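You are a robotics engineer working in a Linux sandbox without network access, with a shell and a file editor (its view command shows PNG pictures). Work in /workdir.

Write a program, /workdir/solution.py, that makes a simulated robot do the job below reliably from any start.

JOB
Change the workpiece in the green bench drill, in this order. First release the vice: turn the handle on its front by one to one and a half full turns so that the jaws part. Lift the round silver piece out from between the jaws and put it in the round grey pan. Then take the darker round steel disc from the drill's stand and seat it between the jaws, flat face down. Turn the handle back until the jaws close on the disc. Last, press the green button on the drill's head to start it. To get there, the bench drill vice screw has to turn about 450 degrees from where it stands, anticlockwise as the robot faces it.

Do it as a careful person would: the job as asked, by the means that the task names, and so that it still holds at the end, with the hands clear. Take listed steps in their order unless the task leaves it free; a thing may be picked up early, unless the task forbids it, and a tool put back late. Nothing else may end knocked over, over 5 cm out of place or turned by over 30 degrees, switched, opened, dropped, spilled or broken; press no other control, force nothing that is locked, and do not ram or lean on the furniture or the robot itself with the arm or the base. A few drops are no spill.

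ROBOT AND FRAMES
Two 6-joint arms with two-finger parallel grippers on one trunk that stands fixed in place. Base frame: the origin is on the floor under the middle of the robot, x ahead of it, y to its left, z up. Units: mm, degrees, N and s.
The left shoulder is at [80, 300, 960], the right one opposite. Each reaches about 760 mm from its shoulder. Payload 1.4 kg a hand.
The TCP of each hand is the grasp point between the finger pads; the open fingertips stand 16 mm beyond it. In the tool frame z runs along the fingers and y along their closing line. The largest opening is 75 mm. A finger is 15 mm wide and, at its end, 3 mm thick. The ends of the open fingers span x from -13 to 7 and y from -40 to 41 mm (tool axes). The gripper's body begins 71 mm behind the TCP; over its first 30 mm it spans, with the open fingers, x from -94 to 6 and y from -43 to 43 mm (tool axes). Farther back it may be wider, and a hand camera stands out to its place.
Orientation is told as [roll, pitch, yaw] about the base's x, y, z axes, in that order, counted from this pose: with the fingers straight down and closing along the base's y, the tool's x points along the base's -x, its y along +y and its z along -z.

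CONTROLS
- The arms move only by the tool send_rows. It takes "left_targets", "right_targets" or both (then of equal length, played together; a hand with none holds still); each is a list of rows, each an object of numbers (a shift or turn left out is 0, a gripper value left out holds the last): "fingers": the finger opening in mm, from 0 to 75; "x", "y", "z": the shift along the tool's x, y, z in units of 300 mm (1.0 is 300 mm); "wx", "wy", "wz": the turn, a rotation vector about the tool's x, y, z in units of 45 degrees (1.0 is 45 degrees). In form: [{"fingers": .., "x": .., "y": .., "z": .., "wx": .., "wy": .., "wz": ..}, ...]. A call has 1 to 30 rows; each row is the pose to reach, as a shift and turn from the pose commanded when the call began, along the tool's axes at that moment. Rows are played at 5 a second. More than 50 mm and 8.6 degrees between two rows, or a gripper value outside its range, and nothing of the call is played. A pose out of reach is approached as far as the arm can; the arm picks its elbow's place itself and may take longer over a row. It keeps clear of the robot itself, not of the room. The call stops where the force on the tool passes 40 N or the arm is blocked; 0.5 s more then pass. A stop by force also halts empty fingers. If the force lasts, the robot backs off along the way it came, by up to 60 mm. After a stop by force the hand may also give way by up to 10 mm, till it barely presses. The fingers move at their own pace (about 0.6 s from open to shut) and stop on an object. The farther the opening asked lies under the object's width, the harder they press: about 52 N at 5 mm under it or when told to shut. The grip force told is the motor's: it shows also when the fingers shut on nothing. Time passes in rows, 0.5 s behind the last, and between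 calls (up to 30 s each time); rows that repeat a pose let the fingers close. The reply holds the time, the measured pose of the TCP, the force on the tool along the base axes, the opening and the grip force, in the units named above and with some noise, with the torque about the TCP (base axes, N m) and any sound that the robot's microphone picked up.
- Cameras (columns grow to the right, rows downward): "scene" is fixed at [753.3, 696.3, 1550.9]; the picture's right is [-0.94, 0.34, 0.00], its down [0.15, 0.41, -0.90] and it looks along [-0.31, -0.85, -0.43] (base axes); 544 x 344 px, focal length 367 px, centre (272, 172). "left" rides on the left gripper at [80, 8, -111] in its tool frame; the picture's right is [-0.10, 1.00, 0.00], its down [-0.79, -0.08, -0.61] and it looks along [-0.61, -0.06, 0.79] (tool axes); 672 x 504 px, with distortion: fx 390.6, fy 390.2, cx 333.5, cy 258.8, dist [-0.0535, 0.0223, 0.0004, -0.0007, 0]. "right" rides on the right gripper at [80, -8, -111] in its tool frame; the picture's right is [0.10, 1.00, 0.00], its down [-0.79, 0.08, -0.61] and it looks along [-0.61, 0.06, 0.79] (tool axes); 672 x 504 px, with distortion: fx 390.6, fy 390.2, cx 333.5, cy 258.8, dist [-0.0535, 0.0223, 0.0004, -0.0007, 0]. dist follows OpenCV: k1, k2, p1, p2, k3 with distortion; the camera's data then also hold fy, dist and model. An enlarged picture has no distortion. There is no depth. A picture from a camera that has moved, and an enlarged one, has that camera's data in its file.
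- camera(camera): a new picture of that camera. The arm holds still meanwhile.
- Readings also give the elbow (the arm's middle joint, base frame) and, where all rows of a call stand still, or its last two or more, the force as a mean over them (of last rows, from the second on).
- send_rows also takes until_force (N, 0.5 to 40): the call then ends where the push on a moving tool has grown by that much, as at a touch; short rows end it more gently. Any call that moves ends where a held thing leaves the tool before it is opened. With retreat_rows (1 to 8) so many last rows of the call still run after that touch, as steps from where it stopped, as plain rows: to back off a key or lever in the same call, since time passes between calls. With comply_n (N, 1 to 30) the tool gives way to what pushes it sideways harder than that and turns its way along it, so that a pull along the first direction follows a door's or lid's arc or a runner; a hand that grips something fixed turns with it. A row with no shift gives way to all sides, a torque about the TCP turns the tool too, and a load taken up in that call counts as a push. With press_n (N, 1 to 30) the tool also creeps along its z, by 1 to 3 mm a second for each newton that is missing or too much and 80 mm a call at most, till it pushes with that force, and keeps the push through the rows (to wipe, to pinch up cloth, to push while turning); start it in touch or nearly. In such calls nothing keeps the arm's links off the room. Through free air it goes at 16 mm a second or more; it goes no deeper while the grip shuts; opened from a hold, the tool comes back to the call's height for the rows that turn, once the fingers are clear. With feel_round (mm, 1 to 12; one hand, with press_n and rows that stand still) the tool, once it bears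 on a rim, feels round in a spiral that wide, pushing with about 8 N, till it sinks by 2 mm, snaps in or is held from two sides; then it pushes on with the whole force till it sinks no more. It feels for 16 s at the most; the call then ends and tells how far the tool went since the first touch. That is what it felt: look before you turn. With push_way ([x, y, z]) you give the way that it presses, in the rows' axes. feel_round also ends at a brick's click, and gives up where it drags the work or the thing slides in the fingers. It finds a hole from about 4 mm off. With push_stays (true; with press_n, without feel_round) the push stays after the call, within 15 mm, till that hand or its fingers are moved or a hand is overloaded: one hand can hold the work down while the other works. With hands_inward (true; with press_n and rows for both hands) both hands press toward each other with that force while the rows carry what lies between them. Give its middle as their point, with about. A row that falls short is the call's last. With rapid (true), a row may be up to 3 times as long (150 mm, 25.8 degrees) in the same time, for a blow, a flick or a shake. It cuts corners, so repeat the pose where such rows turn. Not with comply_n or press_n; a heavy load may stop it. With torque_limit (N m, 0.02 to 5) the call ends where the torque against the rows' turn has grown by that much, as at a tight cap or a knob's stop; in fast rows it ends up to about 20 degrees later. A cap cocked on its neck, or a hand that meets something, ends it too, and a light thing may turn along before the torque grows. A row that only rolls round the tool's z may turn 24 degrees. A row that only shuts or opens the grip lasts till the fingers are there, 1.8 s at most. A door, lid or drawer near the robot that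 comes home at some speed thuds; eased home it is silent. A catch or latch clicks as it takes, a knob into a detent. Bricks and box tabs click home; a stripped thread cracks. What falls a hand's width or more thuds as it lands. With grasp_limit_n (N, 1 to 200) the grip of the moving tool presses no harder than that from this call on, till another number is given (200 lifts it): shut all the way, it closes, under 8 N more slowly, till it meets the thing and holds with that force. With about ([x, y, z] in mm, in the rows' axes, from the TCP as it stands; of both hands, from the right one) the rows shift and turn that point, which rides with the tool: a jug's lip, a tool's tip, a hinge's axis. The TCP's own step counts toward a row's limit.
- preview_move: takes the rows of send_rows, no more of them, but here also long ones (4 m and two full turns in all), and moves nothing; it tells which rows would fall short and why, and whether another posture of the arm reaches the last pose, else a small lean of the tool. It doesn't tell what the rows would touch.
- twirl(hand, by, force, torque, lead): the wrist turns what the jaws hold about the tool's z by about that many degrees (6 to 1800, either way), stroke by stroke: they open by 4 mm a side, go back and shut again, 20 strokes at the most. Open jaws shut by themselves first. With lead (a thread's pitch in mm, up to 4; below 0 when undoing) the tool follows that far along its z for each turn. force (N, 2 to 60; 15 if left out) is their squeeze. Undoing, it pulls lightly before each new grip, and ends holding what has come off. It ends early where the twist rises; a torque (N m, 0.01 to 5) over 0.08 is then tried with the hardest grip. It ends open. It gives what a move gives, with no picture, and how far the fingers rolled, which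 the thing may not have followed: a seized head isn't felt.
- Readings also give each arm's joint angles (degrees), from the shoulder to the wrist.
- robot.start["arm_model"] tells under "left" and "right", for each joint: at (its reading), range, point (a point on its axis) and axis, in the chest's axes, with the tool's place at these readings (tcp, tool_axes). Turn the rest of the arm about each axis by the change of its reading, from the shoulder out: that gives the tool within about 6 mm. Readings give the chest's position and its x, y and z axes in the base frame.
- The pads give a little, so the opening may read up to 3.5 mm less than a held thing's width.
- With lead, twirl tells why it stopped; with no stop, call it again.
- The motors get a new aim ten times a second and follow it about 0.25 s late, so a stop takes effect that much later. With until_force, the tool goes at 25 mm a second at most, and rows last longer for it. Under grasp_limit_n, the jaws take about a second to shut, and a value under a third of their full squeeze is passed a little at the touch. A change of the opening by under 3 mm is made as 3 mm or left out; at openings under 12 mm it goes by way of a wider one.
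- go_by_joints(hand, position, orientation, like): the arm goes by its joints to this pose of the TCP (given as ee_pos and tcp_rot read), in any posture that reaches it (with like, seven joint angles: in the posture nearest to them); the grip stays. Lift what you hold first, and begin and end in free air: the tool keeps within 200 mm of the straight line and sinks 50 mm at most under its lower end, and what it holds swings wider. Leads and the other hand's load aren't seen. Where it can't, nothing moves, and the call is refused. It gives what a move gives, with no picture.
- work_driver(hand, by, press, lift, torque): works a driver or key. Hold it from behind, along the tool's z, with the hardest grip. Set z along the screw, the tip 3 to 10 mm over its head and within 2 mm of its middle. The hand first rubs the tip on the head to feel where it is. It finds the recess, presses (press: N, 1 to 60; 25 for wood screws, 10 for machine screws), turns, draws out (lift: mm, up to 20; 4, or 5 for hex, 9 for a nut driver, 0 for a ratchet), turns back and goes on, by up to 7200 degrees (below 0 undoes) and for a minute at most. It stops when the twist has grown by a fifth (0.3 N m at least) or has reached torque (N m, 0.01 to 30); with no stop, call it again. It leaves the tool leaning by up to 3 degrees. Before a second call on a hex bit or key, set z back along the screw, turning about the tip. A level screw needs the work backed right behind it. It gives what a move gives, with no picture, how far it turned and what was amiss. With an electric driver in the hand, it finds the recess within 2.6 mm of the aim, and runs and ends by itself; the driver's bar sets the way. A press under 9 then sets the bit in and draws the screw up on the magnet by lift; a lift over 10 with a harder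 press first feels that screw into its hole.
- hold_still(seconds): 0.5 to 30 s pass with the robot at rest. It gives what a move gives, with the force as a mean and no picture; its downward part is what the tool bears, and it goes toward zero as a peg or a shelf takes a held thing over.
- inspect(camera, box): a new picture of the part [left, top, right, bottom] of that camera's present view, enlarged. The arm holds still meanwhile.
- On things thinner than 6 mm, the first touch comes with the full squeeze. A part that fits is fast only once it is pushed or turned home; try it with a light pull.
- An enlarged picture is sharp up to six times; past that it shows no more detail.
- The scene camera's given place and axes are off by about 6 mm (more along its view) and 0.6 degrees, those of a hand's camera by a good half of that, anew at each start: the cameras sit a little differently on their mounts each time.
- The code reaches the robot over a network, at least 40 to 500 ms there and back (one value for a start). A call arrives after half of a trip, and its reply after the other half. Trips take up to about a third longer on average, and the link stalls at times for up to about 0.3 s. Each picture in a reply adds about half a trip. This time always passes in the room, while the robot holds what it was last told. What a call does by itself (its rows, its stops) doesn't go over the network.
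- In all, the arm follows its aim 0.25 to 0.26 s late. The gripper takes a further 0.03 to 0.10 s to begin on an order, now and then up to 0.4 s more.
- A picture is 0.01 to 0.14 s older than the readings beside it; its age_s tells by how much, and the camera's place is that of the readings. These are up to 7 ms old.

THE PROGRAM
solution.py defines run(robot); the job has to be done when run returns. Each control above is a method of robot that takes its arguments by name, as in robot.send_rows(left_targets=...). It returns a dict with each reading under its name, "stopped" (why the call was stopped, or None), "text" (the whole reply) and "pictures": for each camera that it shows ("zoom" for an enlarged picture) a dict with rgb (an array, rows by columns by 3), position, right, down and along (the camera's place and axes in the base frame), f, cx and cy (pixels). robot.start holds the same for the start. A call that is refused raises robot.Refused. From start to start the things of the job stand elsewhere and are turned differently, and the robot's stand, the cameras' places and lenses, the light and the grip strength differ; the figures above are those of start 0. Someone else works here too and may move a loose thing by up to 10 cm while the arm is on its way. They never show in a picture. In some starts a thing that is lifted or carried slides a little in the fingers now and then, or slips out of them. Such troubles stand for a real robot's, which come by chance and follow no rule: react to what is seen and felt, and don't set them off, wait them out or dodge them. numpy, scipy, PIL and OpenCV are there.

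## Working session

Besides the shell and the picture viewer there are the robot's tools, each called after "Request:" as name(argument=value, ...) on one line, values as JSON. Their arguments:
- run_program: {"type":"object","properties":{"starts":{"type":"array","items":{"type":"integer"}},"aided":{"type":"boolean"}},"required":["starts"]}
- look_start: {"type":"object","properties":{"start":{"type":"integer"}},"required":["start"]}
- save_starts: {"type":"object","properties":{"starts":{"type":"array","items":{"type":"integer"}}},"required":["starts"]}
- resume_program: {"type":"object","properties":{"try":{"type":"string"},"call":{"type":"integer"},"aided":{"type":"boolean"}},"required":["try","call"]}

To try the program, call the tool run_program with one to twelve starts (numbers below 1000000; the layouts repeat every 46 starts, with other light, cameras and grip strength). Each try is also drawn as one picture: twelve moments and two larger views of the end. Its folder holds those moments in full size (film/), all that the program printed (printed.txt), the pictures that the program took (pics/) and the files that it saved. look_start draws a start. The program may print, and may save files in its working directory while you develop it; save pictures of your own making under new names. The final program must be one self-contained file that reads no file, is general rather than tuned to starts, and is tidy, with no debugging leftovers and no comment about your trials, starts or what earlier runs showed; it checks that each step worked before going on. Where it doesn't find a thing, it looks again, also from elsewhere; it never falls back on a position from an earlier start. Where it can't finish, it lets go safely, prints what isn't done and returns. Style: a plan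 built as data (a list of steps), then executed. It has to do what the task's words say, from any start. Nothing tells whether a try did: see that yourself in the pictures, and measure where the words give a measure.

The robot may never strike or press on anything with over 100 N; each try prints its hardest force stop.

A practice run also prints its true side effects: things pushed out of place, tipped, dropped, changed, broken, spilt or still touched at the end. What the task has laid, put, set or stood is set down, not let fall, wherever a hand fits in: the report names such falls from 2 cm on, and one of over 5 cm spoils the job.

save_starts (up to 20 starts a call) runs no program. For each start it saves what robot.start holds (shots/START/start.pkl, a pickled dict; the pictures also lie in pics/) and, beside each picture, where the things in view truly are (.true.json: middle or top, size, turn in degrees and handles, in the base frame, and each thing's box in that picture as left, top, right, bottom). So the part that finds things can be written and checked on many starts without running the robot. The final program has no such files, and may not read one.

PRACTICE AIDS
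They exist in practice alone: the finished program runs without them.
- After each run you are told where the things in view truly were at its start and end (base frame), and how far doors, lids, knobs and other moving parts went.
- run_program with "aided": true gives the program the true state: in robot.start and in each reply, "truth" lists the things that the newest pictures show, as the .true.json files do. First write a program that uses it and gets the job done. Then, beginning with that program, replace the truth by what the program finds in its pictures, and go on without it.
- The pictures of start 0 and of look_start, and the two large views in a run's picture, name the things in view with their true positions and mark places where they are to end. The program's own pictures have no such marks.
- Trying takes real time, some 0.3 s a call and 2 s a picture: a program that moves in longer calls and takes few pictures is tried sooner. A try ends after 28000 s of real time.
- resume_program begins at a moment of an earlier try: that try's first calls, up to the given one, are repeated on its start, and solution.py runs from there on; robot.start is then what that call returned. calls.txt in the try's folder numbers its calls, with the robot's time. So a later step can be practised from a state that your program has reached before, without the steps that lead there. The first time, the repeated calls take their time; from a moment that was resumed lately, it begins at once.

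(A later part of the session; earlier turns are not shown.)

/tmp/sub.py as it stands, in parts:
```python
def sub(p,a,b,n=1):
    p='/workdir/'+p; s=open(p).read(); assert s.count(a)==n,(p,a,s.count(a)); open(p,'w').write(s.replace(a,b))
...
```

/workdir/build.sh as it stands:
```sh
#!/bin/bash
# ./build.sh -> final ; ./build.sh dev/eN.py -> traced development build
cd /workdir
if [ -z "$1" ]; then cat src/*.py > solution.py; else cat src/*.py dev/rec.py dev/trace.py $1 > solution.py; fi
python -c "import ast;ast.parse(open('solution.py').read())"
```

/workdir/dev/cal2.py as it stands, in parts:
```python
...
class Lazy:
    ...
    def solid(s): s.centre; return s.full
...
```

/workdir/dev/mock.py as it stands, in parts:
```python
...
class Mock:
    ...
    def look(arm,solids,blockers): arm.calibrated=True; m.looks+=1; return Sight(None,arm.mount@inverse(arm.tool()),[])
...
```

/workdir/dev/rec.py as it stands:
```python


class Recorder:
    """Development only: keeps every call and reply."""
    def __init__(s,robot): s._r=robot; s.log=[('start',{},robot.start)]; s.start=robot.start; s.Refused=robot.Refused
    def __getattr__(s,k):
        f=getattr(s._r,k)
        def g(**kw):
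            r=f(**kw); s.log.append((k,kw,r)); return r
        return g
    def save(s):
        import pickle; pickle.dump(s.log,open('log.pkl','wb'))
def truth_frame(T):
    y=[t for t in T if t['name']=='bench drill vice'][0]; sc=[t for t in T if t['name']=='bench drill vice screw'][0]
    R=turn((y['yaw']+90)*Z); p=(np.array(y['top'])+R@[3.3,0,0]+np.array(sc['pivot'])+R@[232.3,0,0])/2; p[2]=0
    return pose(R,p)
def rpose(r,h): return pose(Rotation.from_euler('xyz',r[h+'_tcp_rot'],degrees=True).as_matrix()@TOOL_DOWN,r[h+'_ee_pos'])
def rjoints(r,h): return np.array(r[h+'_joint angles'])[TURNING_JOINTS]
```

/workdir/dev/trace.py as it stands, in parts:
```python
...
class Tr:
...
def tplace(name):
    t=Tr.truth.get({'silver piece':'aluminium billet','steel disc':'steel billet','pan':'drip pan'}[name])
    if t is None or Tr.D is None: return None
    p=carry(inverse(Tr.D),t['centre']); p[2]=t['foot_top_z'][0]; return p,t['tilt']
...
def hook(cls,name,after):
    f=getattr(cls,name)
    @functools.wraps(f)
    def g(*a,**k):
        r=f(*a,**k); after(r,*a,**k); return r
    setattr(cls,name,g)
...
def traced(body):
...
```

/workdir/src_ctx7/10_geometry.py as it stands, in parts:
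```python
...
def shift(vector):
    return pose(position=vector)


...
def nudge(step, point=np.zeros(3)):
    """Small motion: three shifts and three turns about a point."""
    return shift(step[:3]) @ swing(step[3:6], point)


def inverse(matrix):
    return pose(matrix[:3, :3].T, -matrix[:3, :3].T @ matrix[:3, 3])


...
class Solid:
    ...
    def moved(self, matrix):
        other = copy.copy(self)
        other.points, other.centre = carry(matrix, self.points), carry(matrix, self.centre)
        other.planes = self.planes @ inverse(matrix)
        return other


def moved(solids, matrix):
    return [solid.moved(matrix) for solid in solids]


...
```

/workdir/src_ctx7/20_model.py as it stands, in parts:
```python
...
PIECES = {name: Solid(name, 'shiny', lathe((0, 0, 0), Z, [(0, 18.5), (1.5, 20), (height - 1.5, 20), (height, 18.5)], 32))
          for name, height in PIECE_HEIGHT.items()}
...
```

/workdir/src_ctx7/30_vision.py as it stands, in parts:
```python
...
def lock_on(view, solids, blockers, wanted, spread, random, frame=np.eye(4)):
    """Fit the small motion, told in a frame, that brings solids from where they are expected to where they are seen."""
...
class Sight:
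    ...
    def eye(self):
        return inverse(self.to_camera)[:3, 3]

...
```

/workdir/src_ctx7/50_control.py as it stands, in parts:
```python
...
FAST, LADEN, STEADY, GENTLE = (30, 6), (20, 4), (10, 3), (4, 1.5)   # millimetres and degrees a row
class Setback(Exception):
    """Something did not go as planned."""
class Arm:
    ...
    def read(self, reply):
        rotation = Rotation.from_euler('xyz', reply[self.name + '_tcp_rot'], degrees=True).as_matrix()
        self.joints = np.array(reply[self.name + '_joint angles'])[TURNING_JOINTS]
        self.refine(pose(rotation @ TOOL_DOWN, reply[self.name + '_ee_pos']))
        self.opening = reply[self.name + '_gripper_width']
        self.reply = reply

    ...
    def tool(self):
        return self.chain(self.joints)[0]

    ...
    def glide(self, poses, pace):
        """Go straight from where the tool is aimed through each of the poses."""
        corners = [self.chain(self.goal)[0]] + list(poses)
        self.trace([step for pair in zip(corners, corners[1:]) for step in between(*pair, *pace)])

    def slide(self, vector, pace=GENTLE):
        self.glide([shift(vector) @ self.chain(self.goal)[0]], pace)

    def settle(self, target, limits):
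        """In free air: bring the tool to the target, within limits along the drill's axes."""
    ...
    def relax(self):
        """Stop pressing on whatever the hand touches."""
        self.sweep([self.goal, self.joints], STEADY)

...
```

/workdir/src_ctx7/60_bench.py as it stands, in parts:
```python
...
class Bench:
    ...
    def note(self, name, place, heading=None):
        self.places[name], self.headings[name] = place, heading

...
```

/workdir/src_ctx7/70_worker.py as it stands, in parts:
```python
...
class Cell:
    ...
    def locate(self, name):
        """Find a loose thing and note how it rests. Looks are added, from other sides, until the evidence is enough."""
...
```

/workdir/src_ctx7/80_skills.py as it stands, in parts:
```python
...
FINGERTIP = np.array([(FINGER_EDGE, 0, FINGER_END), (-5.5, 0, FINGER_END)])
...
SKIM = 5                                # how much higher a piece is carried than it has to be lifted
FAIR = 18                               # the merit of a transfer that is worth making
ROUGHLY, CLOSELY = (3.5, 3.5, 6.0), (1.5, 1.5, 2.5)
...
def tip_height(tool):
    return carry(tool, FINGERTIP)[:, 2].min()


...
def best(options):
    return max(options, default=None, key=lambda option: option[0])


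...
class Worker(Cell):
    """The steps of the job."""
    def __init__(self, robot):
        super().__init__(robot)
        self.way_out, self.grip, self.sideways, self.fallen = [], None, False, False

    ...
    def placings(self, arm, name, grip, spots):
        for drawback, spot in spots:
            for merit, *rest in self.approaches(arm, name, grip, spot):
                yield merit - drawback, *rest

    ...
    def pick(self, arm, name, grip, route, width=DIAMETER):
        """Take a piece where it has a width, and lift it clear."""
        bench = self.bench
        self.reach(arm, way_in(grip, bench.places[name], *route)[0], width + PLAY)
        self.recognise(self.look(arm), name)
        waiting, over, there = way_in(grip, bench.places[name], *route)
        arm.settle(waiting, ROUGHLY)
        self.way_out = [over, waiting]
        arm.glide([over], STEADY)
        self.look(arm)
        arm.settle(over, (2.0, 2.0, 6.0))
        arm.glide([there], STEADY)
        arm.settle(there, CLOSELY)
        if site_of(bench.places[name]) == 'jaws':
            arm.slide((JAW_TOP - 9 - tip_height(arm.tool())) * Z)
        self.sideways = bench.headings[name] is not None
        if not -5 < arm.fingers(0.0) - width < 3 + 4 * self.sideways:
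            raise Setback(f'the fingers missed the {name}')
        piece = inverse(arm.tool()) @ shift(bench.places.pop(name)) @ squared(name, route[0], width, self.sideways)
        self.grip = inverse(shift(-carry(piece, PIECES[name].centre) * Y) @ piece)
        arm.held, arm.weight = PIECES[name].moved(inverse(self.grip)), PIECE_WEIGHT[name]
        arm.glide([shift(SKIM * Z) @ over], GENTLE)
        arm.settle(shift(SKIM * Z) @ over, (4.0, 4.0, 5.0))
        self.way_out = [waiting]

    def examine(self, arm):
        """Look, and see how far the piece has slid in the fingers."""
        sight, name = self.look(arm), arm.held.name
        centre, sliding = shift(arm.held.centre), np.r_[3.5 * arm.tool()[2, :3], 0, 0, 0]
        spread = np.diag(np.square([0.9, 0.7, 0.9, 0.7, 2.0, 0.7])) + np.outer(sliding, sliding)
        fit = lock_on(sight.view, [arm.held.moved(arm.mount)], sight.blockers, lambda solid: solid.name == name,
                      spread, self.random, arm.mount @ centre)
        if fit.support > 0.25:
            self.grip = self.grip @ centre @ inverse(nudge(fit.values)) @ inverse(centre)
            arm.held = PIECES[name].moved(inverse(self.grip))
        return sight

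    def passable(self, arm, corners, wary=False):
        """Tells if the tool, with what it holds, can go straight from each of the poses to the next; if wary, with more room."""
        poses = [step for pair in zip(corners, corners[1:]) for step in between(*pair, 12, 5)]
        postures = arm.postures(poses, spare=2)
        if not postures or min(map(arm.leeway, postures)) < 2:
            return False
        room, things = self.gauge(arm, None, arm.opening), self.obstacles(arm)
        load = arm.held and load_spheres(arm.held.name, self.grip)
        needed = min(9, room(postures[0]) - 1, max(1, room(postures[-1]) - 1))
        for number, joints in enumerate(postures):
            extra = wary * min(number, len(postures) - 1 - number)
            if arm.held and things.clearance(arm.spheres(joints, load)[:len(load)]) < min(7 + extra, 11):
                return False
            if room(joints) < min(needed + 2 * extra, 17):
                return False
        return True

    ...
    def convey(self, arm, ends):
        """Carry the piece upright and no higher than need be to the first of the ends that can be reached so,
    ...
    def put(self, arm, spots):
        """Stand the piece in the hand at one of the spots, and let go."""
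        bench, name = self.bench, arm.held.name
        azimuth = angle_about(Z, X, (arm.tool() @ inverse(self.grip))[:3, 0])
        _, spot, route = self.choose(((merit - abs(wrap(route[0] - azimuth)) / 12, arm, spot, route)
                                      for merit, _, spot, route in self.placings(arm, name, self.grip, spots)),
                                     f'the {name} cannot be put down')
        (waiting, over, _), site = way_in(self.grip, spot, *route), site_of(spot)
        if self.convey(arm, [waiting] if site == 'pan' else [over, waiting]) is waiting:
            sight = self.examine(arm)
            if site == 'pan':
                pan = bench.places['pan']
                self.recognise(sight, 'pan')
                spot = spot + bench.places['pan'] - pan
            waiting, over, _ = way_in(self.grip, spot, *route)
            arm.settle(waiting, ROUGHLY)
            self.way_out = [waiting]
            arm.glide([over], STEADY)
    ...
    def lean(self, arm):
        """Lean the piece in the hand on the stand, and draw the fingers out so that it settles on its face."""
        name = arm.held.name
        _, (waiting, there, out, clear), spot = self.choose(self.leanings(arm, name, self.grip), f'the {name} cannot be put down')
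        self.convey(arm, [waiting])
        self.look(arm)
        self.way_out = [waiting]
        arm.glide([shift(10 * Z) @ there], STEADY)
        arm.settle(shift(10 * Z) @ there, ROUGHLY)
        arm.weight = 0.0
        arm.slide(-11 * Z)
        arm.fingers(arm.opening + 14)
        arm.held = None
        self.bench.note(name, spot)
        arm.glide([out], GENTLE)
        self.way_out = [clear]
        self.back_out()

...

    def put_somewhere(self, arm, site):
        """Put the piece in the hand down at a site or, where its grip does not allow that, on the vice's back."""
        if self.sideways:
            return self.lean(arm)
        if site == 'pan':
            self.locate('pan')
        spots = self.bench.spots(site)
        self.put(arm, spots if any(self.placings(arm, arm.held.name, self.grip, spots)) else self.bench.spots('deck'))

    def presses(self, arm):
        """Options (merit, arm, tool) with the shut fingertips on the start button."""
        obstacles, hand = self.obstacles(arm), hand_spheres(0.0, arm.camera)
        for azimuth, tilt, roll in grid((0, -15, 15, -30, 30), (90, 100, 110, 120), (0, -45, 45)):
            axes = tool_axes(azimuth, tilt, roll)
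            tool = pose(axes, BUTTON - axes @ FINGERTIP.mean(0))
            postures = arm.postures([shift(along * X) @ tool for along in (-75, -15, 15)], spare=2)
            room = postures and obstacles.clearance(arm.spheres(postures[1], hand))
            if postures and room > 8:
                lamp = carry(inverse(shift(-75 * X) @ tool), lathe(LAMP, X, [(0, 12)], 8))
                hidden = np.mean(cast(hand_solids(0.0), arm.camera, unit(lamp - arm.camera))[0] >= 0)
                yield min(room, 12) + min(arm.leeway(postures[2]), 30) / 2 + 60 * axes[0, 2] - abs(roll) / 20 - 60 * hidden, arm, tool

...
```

```bash
cd /workdir && export OMP_NUM_THREADS=1 && cat > /tmp/e.py <<'E'
exec(open('/workdir/tools/sub.py').read())
P='/workdir/src/80_skills.py'
s=open(P).read()
a=s.index("    def examine(self, arm):"); z=s.index("    def passable(")
s=s[:a]+'''    def examine(self, arm):
        """Look, and see if the piece has slid down in the fingers, by a little or nearly out of them."""
        sight, held, down = self.look(arm), arm.held, -arm.tool()[2, :3]
        sliding, depth = np.r_[3.5 * down, 0, 0, 0], (FINGERTIP @ down).max() - (held.points @ down).min()
        spread = np.diag(np.square([0.9, 0.7, 0.9, 0.7, 2.0, 0.7])) + np.outer(sliding, sliding)
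        motions = [(0.25, np.eye(4))]
        for drawback, slid in ((0, 0), (0.05, max(0, depth - 6))):
            centre = shift(held.centre + slid * down)
            fit = lock_on(sight.view, [held.moved(arm.mount @ shift(slid * down))], sight.blockers,
                          lambda solid: solid.name == held.name, spread, self.random, arm.mount @ centre)
            if -4 < slid + fit.values[:3] @ down < depth + 2:
                motions.append((fit.support - drawback, centre @ nudge(fit.values) @ shift(-held.centre)))
        self.grip = self.grip @ inverse(best(motions)[1])
        arm.held = PIECES[held.name].moved(inverse(self.grip))
        return sight

'''+s[z:]
a=s.index("    def put_somewhere("); z=s.index("    def presses(")
s=s[:a]+'''    def put_somewhere(self, arm, site):
        """Put the piece in the hand down: at a site, else on the vice's back, or if that keeps failing on the open stand."""
        self.fumbles += 1
        if not self.sideways and self.fumbles < 3:
            if site == 'pan':
                self.locate('pan')
            for spots in map(self.bench.spots, (site, 'deck')):
                if any(self.placings(arm, arm.held.name, self.grip, spots)):
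                    return self.put(arm, spots)
        self.lean(arm)

'''+s[z:]
open(P,'w').write(s)
sub(P,"""        if self.convey(arm, [waiting] if site == 'pan' else [over, waiting]) is waiting:
""","""        if self.convey(arm, [shift(SLIDE * Z) @ waiting if site == 'pan' else over, waiting]) is not over:
""")
sub(P,"""FAIR = 18 ""","""SLIDE = 15                              # room left under a piece that may have slid down in the fingers
FAIR = 18 """)
sub(P,"self.way_out, self.grip, self.sideways, self.fallen = [], None, False, False","self.way_out, self.grip, self.sideways, self.fallen, self.fumbles = [], None, False, False, 0")
sub(P,"self.sideways = bench.headings[name] is not None","self.sideways, self.fumbles = bench.headings[name] is not None, 0")
sub(P,"""        arm.glide([shift(10 * Z) @ there], STEADY)
        arm.settle(shift(10 * Z) @ there, ROUGHLY)
        arm.weight = 0.0
        arm.slide(-11 * Z)
""","""        ready = shift((SLIDE + 10) * Z) @ there
        arm.glide([ready], STEADY)
        arm.settle(ready, ROUGHLY)
        arm.weight = 0.0
        arm.slide(-(SLIDE + 11) * Z)
        if tip_height(arm.tool()) > tip_height(there) + 6:
            arm.relax()
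""")
E
python3 /tmp/e.py; cat dev/lay.py; cat dev/drop.py; cat dev/mock.py
```

```text
# practice only: lays each piece on its rim once, to try the recovery
_put=Worker.put; Tr.todo={'silver piece','steel disc'}; Tr.rng=np.random.default_rng(int(time.time()*1000)%100000)
def _laying(w,arm,spots):
    name=arm.held.name
    if name in Tr.todo and arm.tool()[2,2]<-.5:
        Tr.todo.discard(name); room,things=w.gauge(arm,name,58),w.obstacles(arm,{name,'stand'}); opts=[]
        sp=[s for s in carry(STAND_POSE,grid(np.arange(-335,-100,45),np.arange(-170,171,48),[STAND_TOP])) if things.clearance(beads(s+20*Z,s+150*Z,0,5),80)>40]
        for a,t,r in grid(np.arange(-165,181,15),(-55,-45,-35,-25,-15,70,78),(0,20,-20)):
            ax=tool_axes(a,t,r); up=abs(ax[2]@w.grip[2,:3])
            if up<(.36 if name=='steel disc' else .5):
                for s in sp:
                    P=way_past(arm.held,pose(ax,s-ax@arm.held.centre)); q=arm.postures(P,5)
                    if q and min(map(room,q))>0: opts.append((Tr.rng.random()*.3-up,P,up))
        if opts:
            _,(wait,there,out,clear),up=best(opts); w.back_out(); w.reach(arm,wait); w.look(arm); arm.glide([shift(8*Z)@there],STEADY); arm.settle(shift(8*Z)@there,ROUGHLY); arm.weight=0; arm.slide(-8*Z)
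            arm.fingers(54); arm.held=None; arm.glide([out,clear],GENTLE); w.rest(); note('LAID',name,up,tplace(name)); return
        note('LAID not possible')
    return _put(w,arm,spots)
Worker.put=_laying
hook(Worker,'lean',lambda r,w,arm:note('leaned',tplace('silver piece'),tplace('steel disc')))
_print=print
def print(*a): note('PRINT',*a)
run=traced(run)
# practice only: lets a carried piece fall, to try the recovery
_sweep=Arm.sweep; _follow0=Arm.follow; Tr.drops={'silver piece':2,'steel disc':1}; Tr.rng=np.random.default_rng(int(time.time()*1000)%100000)
def _dropping(arm,postures,*a,**k):
    if arm.held and len(postures)>=7 and Tr.drops[arm.held.name] and Tr.sweeping and arm.tool()[2,2]<-.45:
        Tr.drops[arm.held.name]-=1; cut=Tr.rng.integers(2,len(postures)); _follow0(arm,postures[:cut]); note('DROP',arm.held.name,tplace(arm.held.name))
        arm.send([{'fingers':52.}]); arm.send([{'fingers':0.}]*5); note('LANDED',tplace(arm.held.name)); raise Setback('dropped on purpose')
    return _follow0(arm,postures,*a,**k)
def _sweeping(arm,*a):
    Tr.sweeping=True
    try: return _sweep(arm,*a)
    finally: Tr.sweeping=False
Tr.sweeping=False; Arm.follow=_dropping; Arm.sweep=_sweeping; ATTEMPTS=5
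_print=print
def print(*a): note('PRINT',*a)
run=traced(run)
# whole plan against a robot that moves perfectly, with the truth in place of vision
exec(open('/workdir/dev/fake.py').read())
class Mock:
    class Refused(Exception): pass
    def __init__(s,n,trouble=None):
        s.start=pickle.load(open(f'/workdir/shots/{n}/start.pkl','rb')); s.D=drill(n); s.rng=np.random.default_rng(n); s.trouble=trouble
        s.K={h:Kinematics(s.start,h) for h in('left','right')}; s.q={h:rjoints(s.start,h) for h in s.K}; s.C={h:s.K[h].chain(s.q[h])[0] for h in s.K}; s.open={h:75. for h in s.K}
        s.b=Bench(); s.b.crank=s.b.crank_at_start=19.4; s.calls=0; s.held=None; s.peg=None; s.worst=(99,''); s.started=False; s.most=0; s.looks=0; s.band=DEAD_BAND*s.rng.uniform(.5,1.4)*s.rng.uniform(.8,1.2,6)
        s.b.places={k:true_place(n,v,s.D) for k,v in{'silver piece':'aluminium billet','steel disc':'steel billet','pan':'drip pan'}.items()}
    def reply(s,stopped=None):
        r={'stopped':stopped,'text':'','heard':'click' if s.started else None}
        for h in s.K:
            T=s.K[h].chain(s.q[h])[0]; r[h+'_ee_pos']=T[:3,3].tolist(); r[h+'_tcp_rot']=Rotation.from_matrix(T[:3,:3]@TOOL_DOWN).as_euler('xyz',degrees=True).tolist()
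            r[h+'_joint angles']=np.insert(s.q[h],2,0).tolist(); r[h+'_gripper_width']=s.open[h]; r[h+'_contact_force']=[0,0,0]
        return r
    def hold_still(s,seconds): return s.reply()
    def send_rows(s,left_targets=None,right_targets=None,**k):
        s.calls+=1; h='left' if left_targets else 'right'; rows=left_targets or right_targets; C0=s.C[h]; assert len(rows)<=30
        for row in rows:
            g=lambda *n:np.array([row.get(x,0) for x in n]); last=s.C[h]; s.C[h]=C0@pose(turn(45*g('wx','wy','wz')),300*g('x','y','z'))
            d=inverse(last)@s.C[h]; assert np.linalg.norm(d[:3,3])<50 and np.linalg.norm(turn_vector(d[:3,:3]))<8.6
            T=inverse(s.D)@s.C[h]
            if s.peg is not None:
                _,y,z=carry(T,PEG_IN_HAND)-HUB; a=s.b.crank+wrap(np.degrees(np.arctan2(y,z))-s.b.crank)
                stop=19.4-270 if site_of(s.b.places['steel disc'])=='jaws' else -9999
                if a<stop: T=crank_pose(stop-a)@T; a=stop
                s.b.crank=a; s.most=max(s.most,s.b.turned())
            q=s.K[h].solve(s.D@T,s.q[h],spare=0)
            if q is not None:
                if s.held: _,p,ax=s.K[h].chain(q); q=q-PIECE_WEIGHT[s.held[0]]*np.cross(ax,(s.D@T)[:3,3]-p)[:,2]/STIFFNESS
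                e=q-s.q[h]; s.q[h]=np.where(abs(e)>s.band*1.2,q-np.sign(e)*s.band*.85,s.q[h])
            T=inverse(s.D)@s.K[h].chain(s.q[h])[0]; T1=T
            if abs(T[0,3])<30 and abs(T[1,3])<60 and tip_height(T)<JAW_TOP: T=with_tips_at(T,JAW_TOP)
            if T is not T1: q=s.K[h].solve(s.D@T,s.q[h],spare=0); s.q[h]=s.q[h] if q is None else q
            if s.held:
                name,grip=s.held; at=(T@inverse(grip))[:3,3]
                if s.trouble=='slip' and at[2]>960 and s.rng.random()<.1: s.trouble=None; s.held=None; s.open[h]=0.; R=s.b.resting_places(name); s.b.note(name,s.rng.choice(R[np.linalg.norm((R-at)[:,:2],axis=1)<130]),s.rng.uniform(0,180)); print('   slipped to',name,s.b.places[name],round(s.b.headings[name])); return s.reply('left the tool')
            if s.peg is None and s.b.crank is not None:
                ch=s.K[h].chain(s.q[h]); Tt=inverse(s.D)@ch[0]; hand=hand_spheres(s.open[h],np.array([80,0,-111.])); L=link_spheres(ch); L[:,:3]=carry(inverse(s.D),L[:,:3])
                sp=np.r_[np.c_[carry(Tt,hand[:,:3]),hand[:,3]][hand[:,3]>5],L]; c=Obstacles(s.b.solids()).clearance(sp) if s.calls%1==0 and row is rows[-1] else 99
                if c<s.worst[0]: s.worst=(round(c,1),s.calls)
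            if s.open[h]<5 and not s.held:
                tip=carry(T,FINGERTIP).mean(0); p=s.b.places.get('steel disc')
                if p is not None and tip[2]<790 and np.linalg.norm((p-tip)[:2]+12*unit(T[:2,2]))<26: s.b.places['steel disc']=p+(T[:3,3]-(inverse(s.D)@last)[:3,3])*(1,1,0)
                if np.linalg.norm(tip-BUTTON-4*X)<4: s.started=True
            if 'fingers' in row:
                o=row['fingers']
                if o<s.open[h]:
                    if np.linalg.norm(carry(T,PEG_IN_HAND)-carry(crank_pose(s.b.crank),PEG))<8: s.peg=1; o=18.2
                    for name in PIECES:
                        p=s.b.places.get(name)
                        if p is not None and np.linalg.norm((carry(T,(.5,0,6))-p)[:2])<(12 if s.b.headings[name] is None else 22) and 0<tip_height(T)-p[2]<PIECE_HEIGHT[name]:
                            G=inverse(s.b.pose(name))@T; o=38.9 if abs(G[2,1])<.7 else PIECE_HEIGHT[name]-1
                            s.held=(name,G); del s.b.places[name]; s.b.headings[name]=None
                else:
                    s.peg=None
                    if s.held:
                        name,grip=s.held; at=(T@inverse(grip))[:3,3]; R=s.b.resting_places(name); R=R[R[:,2]<at[2]+45]; R=R[np.linalg.norm((R-at)[:,:2],axis=1)<5]; s.b.places[name]=np.r_[at[:2],R[:,2].max()]; s.held=None
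                s.open[h]=o
        if s.trouble in('pan','steel disc') and s.b.turned()>400 and s.trouble in s.b.places and np.linalg.norm(T[:3,3]-s.b.places[s.trouble])<200 and (s.trouble=='pan')==bool(s.held):
            name=s.trouble; old=s.b.places.pop(name); R=s.b.resting_places(name); d=np.linalg.norm(R-old,axis=1); R=R[(d>40)&(d<100)&(R[:,2]==770)]
            if name=='pan': R=R[np.linalg.norm(R-s.b.places['steel disc'],axis=1)>92]
            s.b.places[name]=s.rng.choice(R); s.trouble=None; print('   moved',name,old,'to',s.b.places[name])
        return s.reply()
    def sag(s,name,h,T):
        _,p,ax=s.K[h].chain(s.q[h]); J=np.cross(ax,(s.D@T)[:3,3]-p)[:,2]; return -np.sum(J*np.radians(PIECE_WEIGHT[name]*J/STIFFNESS))
    def camera(s,camera): return s.start
def install(m):
    G=globals()
    def look(arm,solids,blockers): arm.calibrated=True; m.looks+=1; return Sight(None,arm.mount@inverse(arm.tool()),[])
    Arm.look=look; Cell.overview=lambda s:s.scene
    def examine(w,arm):
        w.grip=pose(turn(-np.degrees(np.arctan2(-m.held[1][0,1],m.held[1][1,1]))*Z))@m.held[1]; m.looks+=1
    Worker.examine=examine; Worker.running=lambda w,s:m.started
    Bench.check=lambda b,sight,name,place,heading,within:(Find(.7,m.b.places[name].copy(),m.b.headings[name]),1) if np.linalg.norm(m.b.places[name]-place)<within else (Find(0,place,heading),1)
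    def search(b,sight,name,near=None,within=np.inf,kinds=None):
        p=m.b.places[name]; return [Find(.7,p.copy(),m.b.headings[name])] if near is None or np.linalg.norm(p-near)<within else []
    Bench.search=search
    def measure(b,sight,within): b.crank=m.b.crank; return True
    Bench.measure_crank=measure
    G['find_drill']=lambda v,r:[(Fit(np.zeros(9),None,.5,100),m.D)]
_convey,_passable=Worker.convey,Worker.passable
def convey(w,arm,ends):
    w.tries=[]; r=_convey(w,arm,ends); print(''.join('-+'[bool(t)] for t in w.tries)); return r
def passable(w,*a): r=_passable(w,*a); w.__dict__.setdefault('tries',[]).append(r); return r
Worker.convey,Worker.passable=convey,passable
if __name__=='__main__':
    trouble=None; _print=print
    for a in sys.argv[1:]:
        if not a.isdigit(): trouble={'disc':'steel disc'}.get(a,a); continue
        m=Mock(int(a),trouble); install(m); t=time.time(); said=[]
        print=lambda *x:said.append(' '.join(map(str,x)))
        try: run(m)
        except Exception:
            import traceback; said.append(traceback.format_exc()[-700:])
        _print(a,{k[:6]:site_of(v) for k,v in m.b.places.items() if k!='pan'},'most',round(m.most),'gap',round(m.b.gap(),1),'started',m.started,'calls',m.calls,'looks',m.looks,'worst',m.worst,'cpu',round(time.time()-t),[x for x in said if not x.startswith('done')],flush=True)Traceback (most recent call last):
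  File "/tmp/e.py", line 36, in <module>
    sub(P,"""        if self.convey(arm, [waiting] if site == 'pan' else [over, waiting]) is waiting:
    ~~~^^^^^^^^^^^^^^^^^^^^^^^^^^^^^^^^^^^^^^^^^^^^^^^^^^^^^^^^^^^^^^^^^^^^^^^^^^^^^^^^^^^^^^^^^^^^^^
    ""","""        if self.convey(arm, [shift(SLIDE * Z) @ waiting if site == 'pan' else over, waiting]) is not over:
    ^^^^^^^^^^^^^^^^^^^^^^^^^^^^^^^^^^^^^^^^^^^^^^^^^^^^^^^^^^^^^^^^^^^^^^^^^^^^^^^^^^^^^^^^^^^^^^^^^^^^^^^^^^^^^^^^^
    """)
    ^^^^
  File "<string>", line 2, in sub
FileNotFoundError: [Errno 2] No such file or directory: '/workdir//workdir/src/80_skills.py'
```

```bash
cd /workdir && export OMP_NUM_THREADS=1 && python3 - <<'E'
s=open('/tmp/e.py').read()
s="exec(open('/workdir/tools/sub.py').read())\nP='src/80_skills.py'\n"+s[s.index('sub(P,"""        if self.convey'):]
exec(s)
E
git diff --stat 2>/dev/null; diff src_ctx7/80_skills.py src/80_skills.py | grep -c '^>' ; ./build.sh; (python3 dev/mock.py 0 5 19 39 & python3 dev/mock.py slip 2 7 pan 17 28; wait) | cut -c1-260
```

```text
31
0 {'silver': 'pan', 'steel ': 'jaws'} most 459 gap 40.0 started True calls 204 looks 43 worst (15.1, 82) cpu 54 ['+', '+', '+', '+']
2 {'silver': 'pan', 'steel ': 'jaws'} most 462 gap 40.1 started True calls 209 looks 47 worst (13.9, 124) cpu 65 ['+', '+', '+', '+']
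7 {'silver': 'pan', 'steel ': 'jaws'} most 461 gap 40.1 started True calls 213 looks 48 worst (3.4, 84) cpu 68 ['+', '+', '-+', '+', '+']
17 {'silver': 'pan', 'steel ': 'jaws'} most 462 gap 40.0 started True calls 217 looks 52 worst (-3.1, 99) cpu 44 ['+', '   moved pan [-266. -115.  770.] to [-259.  -39.  770.]', '+', 'setback: the pan is not seen where it was', '+', '-----+', '+']
5 {'silver': 'pan', 'steel ': 'jaws'} most 431 gap 40.1 started True calls 205 looks 48 worst (13.1, 117) cpu 156 ['+', '+', '-+', '+']
19 {'silver': 'pan', 'steel ': 'jaws'} most 460 gap 40.1 started True calls 198 looks 43 worst (-5.1, 87) cpu 33 ['+', '+', '+', '+']
39 {'silver': 'pan', 'steel ': 'jaws'} most 452 gap 40.0 started True calls 218 looks 45 worst (4.3, 92) cpu 38 ['+', '+', '+', '+']
28 {'silver': 'pan', 'steel ': 'jaws'} most 462 gap 40.0 started True calls 206 looks 49 worst (10.8, 103) cpu 112 ['+', '   moved pan [-294.  -92.  770.] to [-286. -177.  770.]', '+', 'setback: the pan is not seen where it was', '+', '+', '+']
```

```bash
cd /workdir && cat > dev/fumble.py <<'E'
# practice only: makes putting fail repeatedly, to try the fallback
_put=Worker.put; Tr.fails=collections.Counter()
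def _failing(w,arm,spots):
    key=arm.held.name,arm.tool()[2,2]<-.5
    if Tr.fails[key]<3:
        Tr.fails[key]+=1; raise Setback(f'made to fail {key}')
    return _put(w,arm,spots)
Worker.put=_failing
hook(Worker,'lean',lambda r,w,arm:note('leaned',tplace('silver piece'),tplace('steel disc')))
_print=print
def print(*a): note('PRINT',*a)
run=traced(run)
E
./build.sh dev/fumble.py
```

```text
(no output)
```

Request:
run_program(starts=[138,140,145,155,157,159], aided=true)

```text
start 138: the program ran to its end; ended at 637 s after 318 calls; force stops 0; side effects: none; picture: runs/025_start138/film.png
truly, at the start (base frame, mm): bench drill vice screw middle [522.0, -3.0, 908.0], turned to 450.0 degrees (shut -2700.0, open 4095.0); aluminium billet middle [727.0, -78.0, 924.0], turned -180.0 degrees; drip pan top [488.0, -125.0, 774.0], turned -108.0 degrees; steel billet middle [416.0, 6.0, 780.0], turned -53.0 degrees; bench drill vice top [726.0, -77.0, 910.0], turned -110.0 degrees; bench drill start button middle [683.0, -38.0, 1240.0], slid to -0.0 (shut 0.0, open 4.0); drip pan middle [488.0, -125.0, 790.0], turned -108.0 degrees; bench drill vice jaw middle [636.0, -45.0, 908.0], slid to 5.0 (shut -30.0, open 46.0); bench drill spindle middle [729.0, -79.0, 1093.0], turned to 0.0 degrees (shut 0.0, open 360.0)
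truly, at the end (base frame, mm): bench drill vice screw middle [523.0, -2.0, 905.0], turned to 714.5 degrees (shut -2700.0, open 4095.0); aluminium billet middle [489.0, -128.0, 788.0], turned 169.0 degrees; drip pan top [487.0, -129.0, 774.0], turned -108.0 degrees; steel billet middle [730.0, -78.0, 920.0], turned -66.0 degrees; bench drill vice top [726.0, -77.0, 910.0], turned -110.0 degrees; bench drill start button middle [683.0, -38.0, 1240.0], slid to -0.0 (shut 0.0, open 4.0); drip pan middle [487.0, -129.0, 790.0], turned -108.0 degrees; bench drill vice jaw middle [638.0, -46.0, 908.0], slid to 7.9 (shut -30.0, open 46.0); bench drill spindle middle [729.0, -79.0, 1093.0], turned to 68194.1 degrees (shut 0.0, open 360.0)
truly, parts that move: bench drill vice screw turns from -2700 (shut) to 4095 (open) degrees: 450 at the start, -4.3 to 714.5 on the way, 714.5 at the end; bench drill start button slides from 0 (shut) to 4 (open) mm: -0 at the start, -0 to 2.5 on the way, -0 at the end; bench drill vice jaw slides from -30 (shut) to 46 (open) mm: 5 at the start, -0 to 7.9 on the way, 7.9 at the end; bench drill spindle turns from 0 (shut) to 360 (open) degrees: 0 at the start, 0 to 68194.1 on the way, 68194.1 at the end; bench drill quill slides from 0 (shut) to 85 (open) mm: -0 at the start, -0 to -0 on the way, 0 at the end; bench drill stop button slides from 0 (shut) to 4 (open) mm: -0 at the start, -0 to -0 on the way, -0 at the end; bench drill feed lever turns from 0 (shut) to 140 (open) degrees: -0 at the start, -0 to -0 on the way, -0 at the end

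start 140: the program ran to its end; ended at 650 s after 351 calls; force stops 0; side effects: none; picture: runs/025_start140/film.png
truly, at the start (base frame, mm): bench drill vice screw middle [472.0, -3.0, 908.0], turned to 450.0 degrees (shut -2700.0, open 4095.0); aluminium billet middle [677.0, -78.0, 924.0], turned -180.0 degrees; drip pan top [406.0, -127.0, 774.0], turned -24.0 degrees; steel billet middle [399.0, 78.0, 780.0], turned 46.0 degrees; bench drill vice top [676.0, -77.0, 910.0], turned -110.0 degrees; bench drill start button middle [633.0, -38.0, 1240.0], slid to -0.0 (shut 0.0, open 4.0); drip pan middle [406.0, -127.0, 790.0], turned -24.0 degrees; bench drill vice jaw middle [586.0, -45.0, 908.0], slid to 5.0 (shut -30.0, open 46.0); bench drill spindle middle [679.0, -79.0, 1093.0], turned to 0.0 degrees (shut 0.0, open 360.0)
truly, at the end (base frame, mm): bench drill vice screw middle [473.0, -2.0, 905.0], turned to 712.8 degrees (shut -2700.0, open 4095.0); aluminium billet middle [416.0, -123.0, 788.0], turned -179.0 degrees; drip pan top [406.0, -127.0, 774.0], turned -24.0 degrees; steel billet middle [679.0, -80.0, 920.0], turned -179.0 degrees; bench drill vice top [676.0, -77.0, 910.0], turned -110.0 degrees; bench drill start button middle [633.0, -38.0, 1240.0], slid to -0.0 (shut 0.0, open 4.0); drip pan middle [406.0, -127.0, 790.0], turned -24.0 degrees; bench drill vice jaw middle [588.0, -46.0, 908.0], slid to 7.9 (shut -30.0, open 46.0); bench drill spindle middle [679.0, -79.0, 1093.0], turned to 76745.3 degrees (shut 0.0, open 360.0)
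truly, parts that move: bench drill vice screw turns from -2700 (shut) to 4095 (open) degrees: 450 at the start, -0.3 to 712.9 on the way, 712.8 at the end; bench drill start button slides from 0 (shut) to 4 (open) mm: -0 at the start, -0 to 2.6 on the way, -0 at the end; bench drill vice jaw slides from -30 (shut) to 46 (open) mm: 5 at the start, -0 to 7.9 on the way, 7.9 at the end; bench drill spindle turns from 0 (shut) to 360 (open) degrees: 0 at the start, 0 to 76745.3 on the way, 76745.3 at the end; bench drill quill slides from 0 (shut) to 85 (open) mm: -0 at the start, -0 to -0 on the way, 0 at the end; bench drill feed lever turns from 0 (shut) to 140 (open) degrees: -0 at the start, -0 to -0 on the way, -0 at the end; bench drill stop button slides from 0 (shut) to 4 (open) mm: -0 at the start, -0 to -0 on the way, -0 at the end

start 145: the program ran to its end; ended at 678 s after 340 calls; force stops 0; side effects: none; picture: runs/025_start145/film.png
truly, at the start (base frame, mm): bench drill vice screw middle [572.0, -53.0, 908.0], turned to 450.0 degrees (shut -2700.0, open 4095.0); aluminium billet middle [777.0, -128.0, 924.0], turned -180.0 degrees; drip pan top [505.0, -117.0, 774.0], turned 165.0 degrees; steel billet middle [635.0, 76.0, 780.0], turned 59.0 degrees; bench drill vice top [776.0, -127.0, 910.0], turned -110.0 degrees; bench drill start button middle [733.0, -88.0, 1240.0], slid to -0.0 (shut 0.0, open 4.0); drip pan middle [505.0, -117.0, 790.0], turned 165.0 degrees; bench drill vice jaw middle [686.0, -95.0, 908.0], slid to 5.0 (shut -30.0, open 46.0)
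truly, at the end (base frame, mm): bench drill vice screw middle [573.0, -52.0, 905.0], turned to 712.6 degrees (shut -2700.0, open 4095.0); aluminium billet middle [513.0, -114.0, 788.0], turned 179.0 degrees; drip pan top [505.0, -117.0, 774.0], turned 165.0 degrees; steel billet middle [779.0, -128.0, 920.0], turned 105.0 degrees; bench drill vice top [776.0, -127.0, 910.0], turned -110.0 degrees; bench drill start button middle [733.0, -88.0, 1240.0], slid to -0.0 (shut 0.0, open 4.0); drip pan middle [505.0, -117.0, 790.0], turned 165.0 degrees; bench drill vice jaw middle [688.0, -96.0, 908.0], slid to 7.9 (shut -30.0, open 46.0)
truly, parts that move: bench drill vice screw turns from -2700 (shut) to 4095 (open) degrees: 450 at the start, -1.6 to 712.6 on the way, 712.6 at the end; bench drill start button slides from 0 (shut) to 4 (open) mm: -0 at the start, -0 to 2.5 on the way, -0 at the end; bench drill vice jaw slides from -30 (shut) to 46 (open) mm: 5 at the start, -0 to 7.9 on the way, 7.9 at the end; bench drill spindle turns from 0 (shut) to 360 (open) degrees: 0 at the start, 0 to 55358.9 on the way, 55358.9 at the end; bench drill quill slides from 0 (shut) to 85 (open) mm: -0 at the start, -0 to -0 on the way, 0 at the end; bench drill feed lever turns from 0 (shut) to 140 (open) degrees: -0 at the start, -0 to -0 on the way, -0 at the end; bench drill stop button slides from 0 (shut) to 4 (open) mm: -0 at the start, -0 to -0 on the way, -0 at the end

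start 155: the program ran to its end; ended at 200 s after 94 calls; force stops 0; side effects: none; picture: runs/025_start155/film.png
truly, at the start (base frame, mm): bench drill vice screw middle [603.0, -78.0, 908.0], turned to 450.0 degrees (shut -2700.0, open 4095.0); aluminium billet middle [678.0, 127.0, 924.0], turned -90.0 degrees; drip pan top [695.0, -160.0, 774.0], turned -31.0 degrees; steel billet middle [547.0, -23.0, 780.0], turned -38.0 degrees; bench drill vice top [677.0, 126.0, 910.0], turned -20.0 degrees; bench drill start button middle [638.0, 83.0, 1240.0], slid to -0.0 (shut 0.0, open 4.0); drip pan middle [695.0, -160.0, 790.0], turned -31.0 degrees; bench drill vice jaw middle [645.0, 36.0, 908.0], slid to 5.0 (shut -30.0, open 46.0); bench drill spindle middle [679.0, 129.0, 1093.0], turned to 0.0 degrees (shut 0.0, open 360.0); bench drill quill middle [679.0, 129.0, 1175.0], slid to -0.0 (shut 0.0, open 85.0)
truly, at the end (base frame, mm): bench drill vice screw middle [602.0, -77.0, 906.0], turned to 20.6 degrees (shut -2700.0, open 4095.0); aluminium billet middle [519.0, 5.0, 784.0], turned -106.0 degrees; drip pan top [695.0, -160.0, 774.0], turned -31.0 degrees; steel billet middle [549.0, -25.0, 780.0], turned -39.0 degrees; bench drill vice top [677.0, 126.0, 910.0], turned -20.0 degrees; bench drill start button middle [638.0, 83.0, 1240.0], slid to -0.0 (shut 0.0, open 4.0); bench drill vice jaw middle [643.0, 31.0, 908.0], slid to 0.2 (shut -30.0, open 46.0); drip pan middle [695.0, -160.0, 790.0], turned -31.0 degrees; bench drill spindle middle [679.0, 129.0, 1093.0], turned to 0.0 degrees (shut 0.0, open 360.0); bench drill quill middle [679.0, 129.0, 1175.0], slid to -0.0 (shut 0.0, open 85.0)
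truly, parts that move: bench drill vice screw turns from -2700 (shut) to 4095 (open) degrees: 450 at the start, 20.6 to 450 on the way, 20.6 at the end; bench drill start button slides from 0 (shut) to 4 (open) mm: -0 at the start, -0 to -0 on the way, -0 at the end; bench drill vice jaw slides from -30 (shut) to 46 (open) mm: 5 at the start, 0.2 to 5 on the way, 0.2 at the end; bench drill spindle turns from 0 (shut) to 360 (open) degrees: 0 at the start, 0 to 0 on the way, 0 at the end; bench drill quill slides from 0 (shut) to 85 (open) mm: -0 at the start, -0 to -0 on the way, -0 at the end; bench drill stop button slides from 0 (shut) to 4 (open) mm: -0 at the start, -0 to -0 on the way, -0 at the end; bench drill feed lever turns from 0 (shut) to 140 (open) degrees: -0 at the start, -0 to -0 on the way, -0 at the end

start 157: the program ran to its end; ended at 203 s after 88 calls; force stops 0; side effects: none; picture: runs/025_start157/film.png
truly, at the start (base frame, mm): bench drill vice screw middle [572.0, 47.0, 908.0], turned to 450.0 degrees (shut -2700.0, open 4095.0); aluminium billet middle [777.0, -28.0, 924.0], turned -180.0 degrees; drip pan top [574.0, -21.0, 774.0], turned -94.0 degrees; steel billet middle [458.0, 82.0, 780.0], turned 155.0 degrees; bench drill vice top [776.0, -27.0, 910.0], turned -110.0 degrees; bench drill start button middle [733.0, 12.0, 1240.0], slid to -0.0 (shut 0.0, open 4.0); drip pan middle [574.0, -21.0, 790.0], turned -94.0 degrees; bench drill vice jaw middle [686.0, 5.0, 908.0], slid to 5.0 (shut -30.0, open 46.0)
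truly, at the end (base frame, mm): bench drill vice screw middle [573.0, 48.0, 905.0], turned to -0.4 degrees (shut -2700.0, open 4095.0); aluminium billet middle [777.0, -28.0, 924.0], turned -180.0 degrees; drip pan top [574.0, -21.0, 774.0], turned -94.0 degrees; steel billet middle [458.0, 82.0, 780.0], turned 155.0 degrees; bench drill vice top [776.0, -27.0, 910.0], turned -110.0 degrees; bench drill start button middle [733.0, 12.0, 1240.0], slid to -0.0 (shut 0.0, open 4.0); drip pan middle [574.0, -21.0, 790.0], turned -94.0 degrees; bench drill vice jaw middle [681.0, 7.0, 908.0], slid to -0.0 (shut -30.0, open 46.0)
truly, parts that move: bench drill vice screw turns from -2700 (shut) to 4095 (open) degrees: 450 at the start, -0.4 to 450.2 on the way, -0.4 at the end; bench drill start button slides from 0 (shut) to 4 (open) mm: -0 at the start, -0 to -0 on the way, -0 at the end; bench drill vice jaw slides from -30 (shut) to 46 (open) mm: 5 at the start, -0 to 5 on the way, -0 at the end; bench drill spindle turns from 0 (shut) to 360 (open) degrees: 0 at the start, 0 to 0 on the way, 0 at the end; bench drill quill slides from 0 (shut) to 85 (open) mm: -0 at the start, -0 to -0 on the way, -0 at the end; bench drill feed lever turns from 0 (shut) to 140 (open) degrees: -0 at the start, -0 to -0 on the way, -0 at the end; bench drill stop button slides from 0 (shut) to 4 (open) mm: -0 at the start, -0 to -0 on the way, -0 at the end

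start 159: the program ran to its end; ended at 604 s after 331 calls; force stops 0; side effects: none; picture: runs/025_start159/film.png
truly, at the start (base frame, mm): bench drill vice screw middle [472.0, -53.0, 908.0], turned to 450.0 degrees (shut -2700.0, open 4095.0); aluminium billet middle [677.0, -128.0, 924.0], turned -180.0 degrees; drip pan top [386.0, -169.0, 774.0], turned -17.0 degrees; steel billet middle [374.0, 43.0, 780.0], turned -14.0 degrees; bench drill vice top [676.0, -127.0, 910.0], turned -110.0 degrees; bench drill start button middle [633.0, -88.0, 1240.0], slid to -0.0 (shut 0.0, open 4.0); drip pan middle [386.0, -169.0, 790.0], turned -17.0 degrees; bench drill vice jaw middle [586.0, -95.0, 908.0], slid to 5.0 (shut -30.0, open 46.0); bench drill spindle middle [679.0, -129.0, 1093.0], turned to 0.0 degrees (shut 0.0, open 360.0); bench drill quill middle [679.0, -129.0, 1175.0], slid to -0.0 (shut 0.0, open 85.0)
truly, at the end (base frame, mm): bench drill vice screw middle [473.0, -52.0, 905.0], turned to 714.7 degrees (shut -2700.0, open 4095.0); aluminium billet middle [387.0, -168.0, 788.0], turned 151.0 degrees; drip pan top [386.0, -169.0, 774.0], turned -17.0 degrees; steel billet middle [680.0, -126.0, 920.0], turned 91.0 degrees; bench drill vice top [676.0, -127.0, 910.0], turned -110.0 degrees; bench drill start button middle [633.0, -88.0, 1240.0], slid to -0.0 (shut 0.0, open 4.0); drip pan middle [386.0, -169.0, 790.0], turned -17.0 degrees; bench drill vice jaw middle [588.0, -96.0, 908.0], slid to 7.9 (shut -30.0, open 46.0); bench drill spindle middle [679.0, -129.0, 1093.0], turned to 83482.1 degrees (shut 0.0, open 360.0); bench drill quill middle [679.0, -129.0, 1175.0], slid to 0.0 (shut 0.0, open 85.0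)
truly, parts that move: bench drill vice screw turns from -2700 (shut) to 4095 (open) degrees: 450 at the start, 18.9 to 714.7 on the way, 714.7 at the end; bench drill start button slides from 0 (shut) to 4 (open) mm: -0 at the start, -0 to 2.6 on the way, -0 at the end; bench drill vice jaw slides from -30 (shut) to 46 (open) mm: 5 at the start, 0.2 to 7.9 on the way, 7.9 at the end; bench drill spindle turns from 0 (shut) to 360 (open) degrees: 0 at the start, 0 to 83482.1 on the way, 83482.1 at the end; bench drill quill slides from 0 (shut) to 85 (open) mm: -0 at the start, -0 to -0 on the way, 0 at the end; bench drill feed lever turns from 0 (shut) to 140 (open) degrees: -0 at the start, -0 to -0 on the way, -0 at the end; bench drill stop button slides from 0 (shut) to 4 (open) mm: -0 at the start, -0 to -0 on the way, -0 at the end
```

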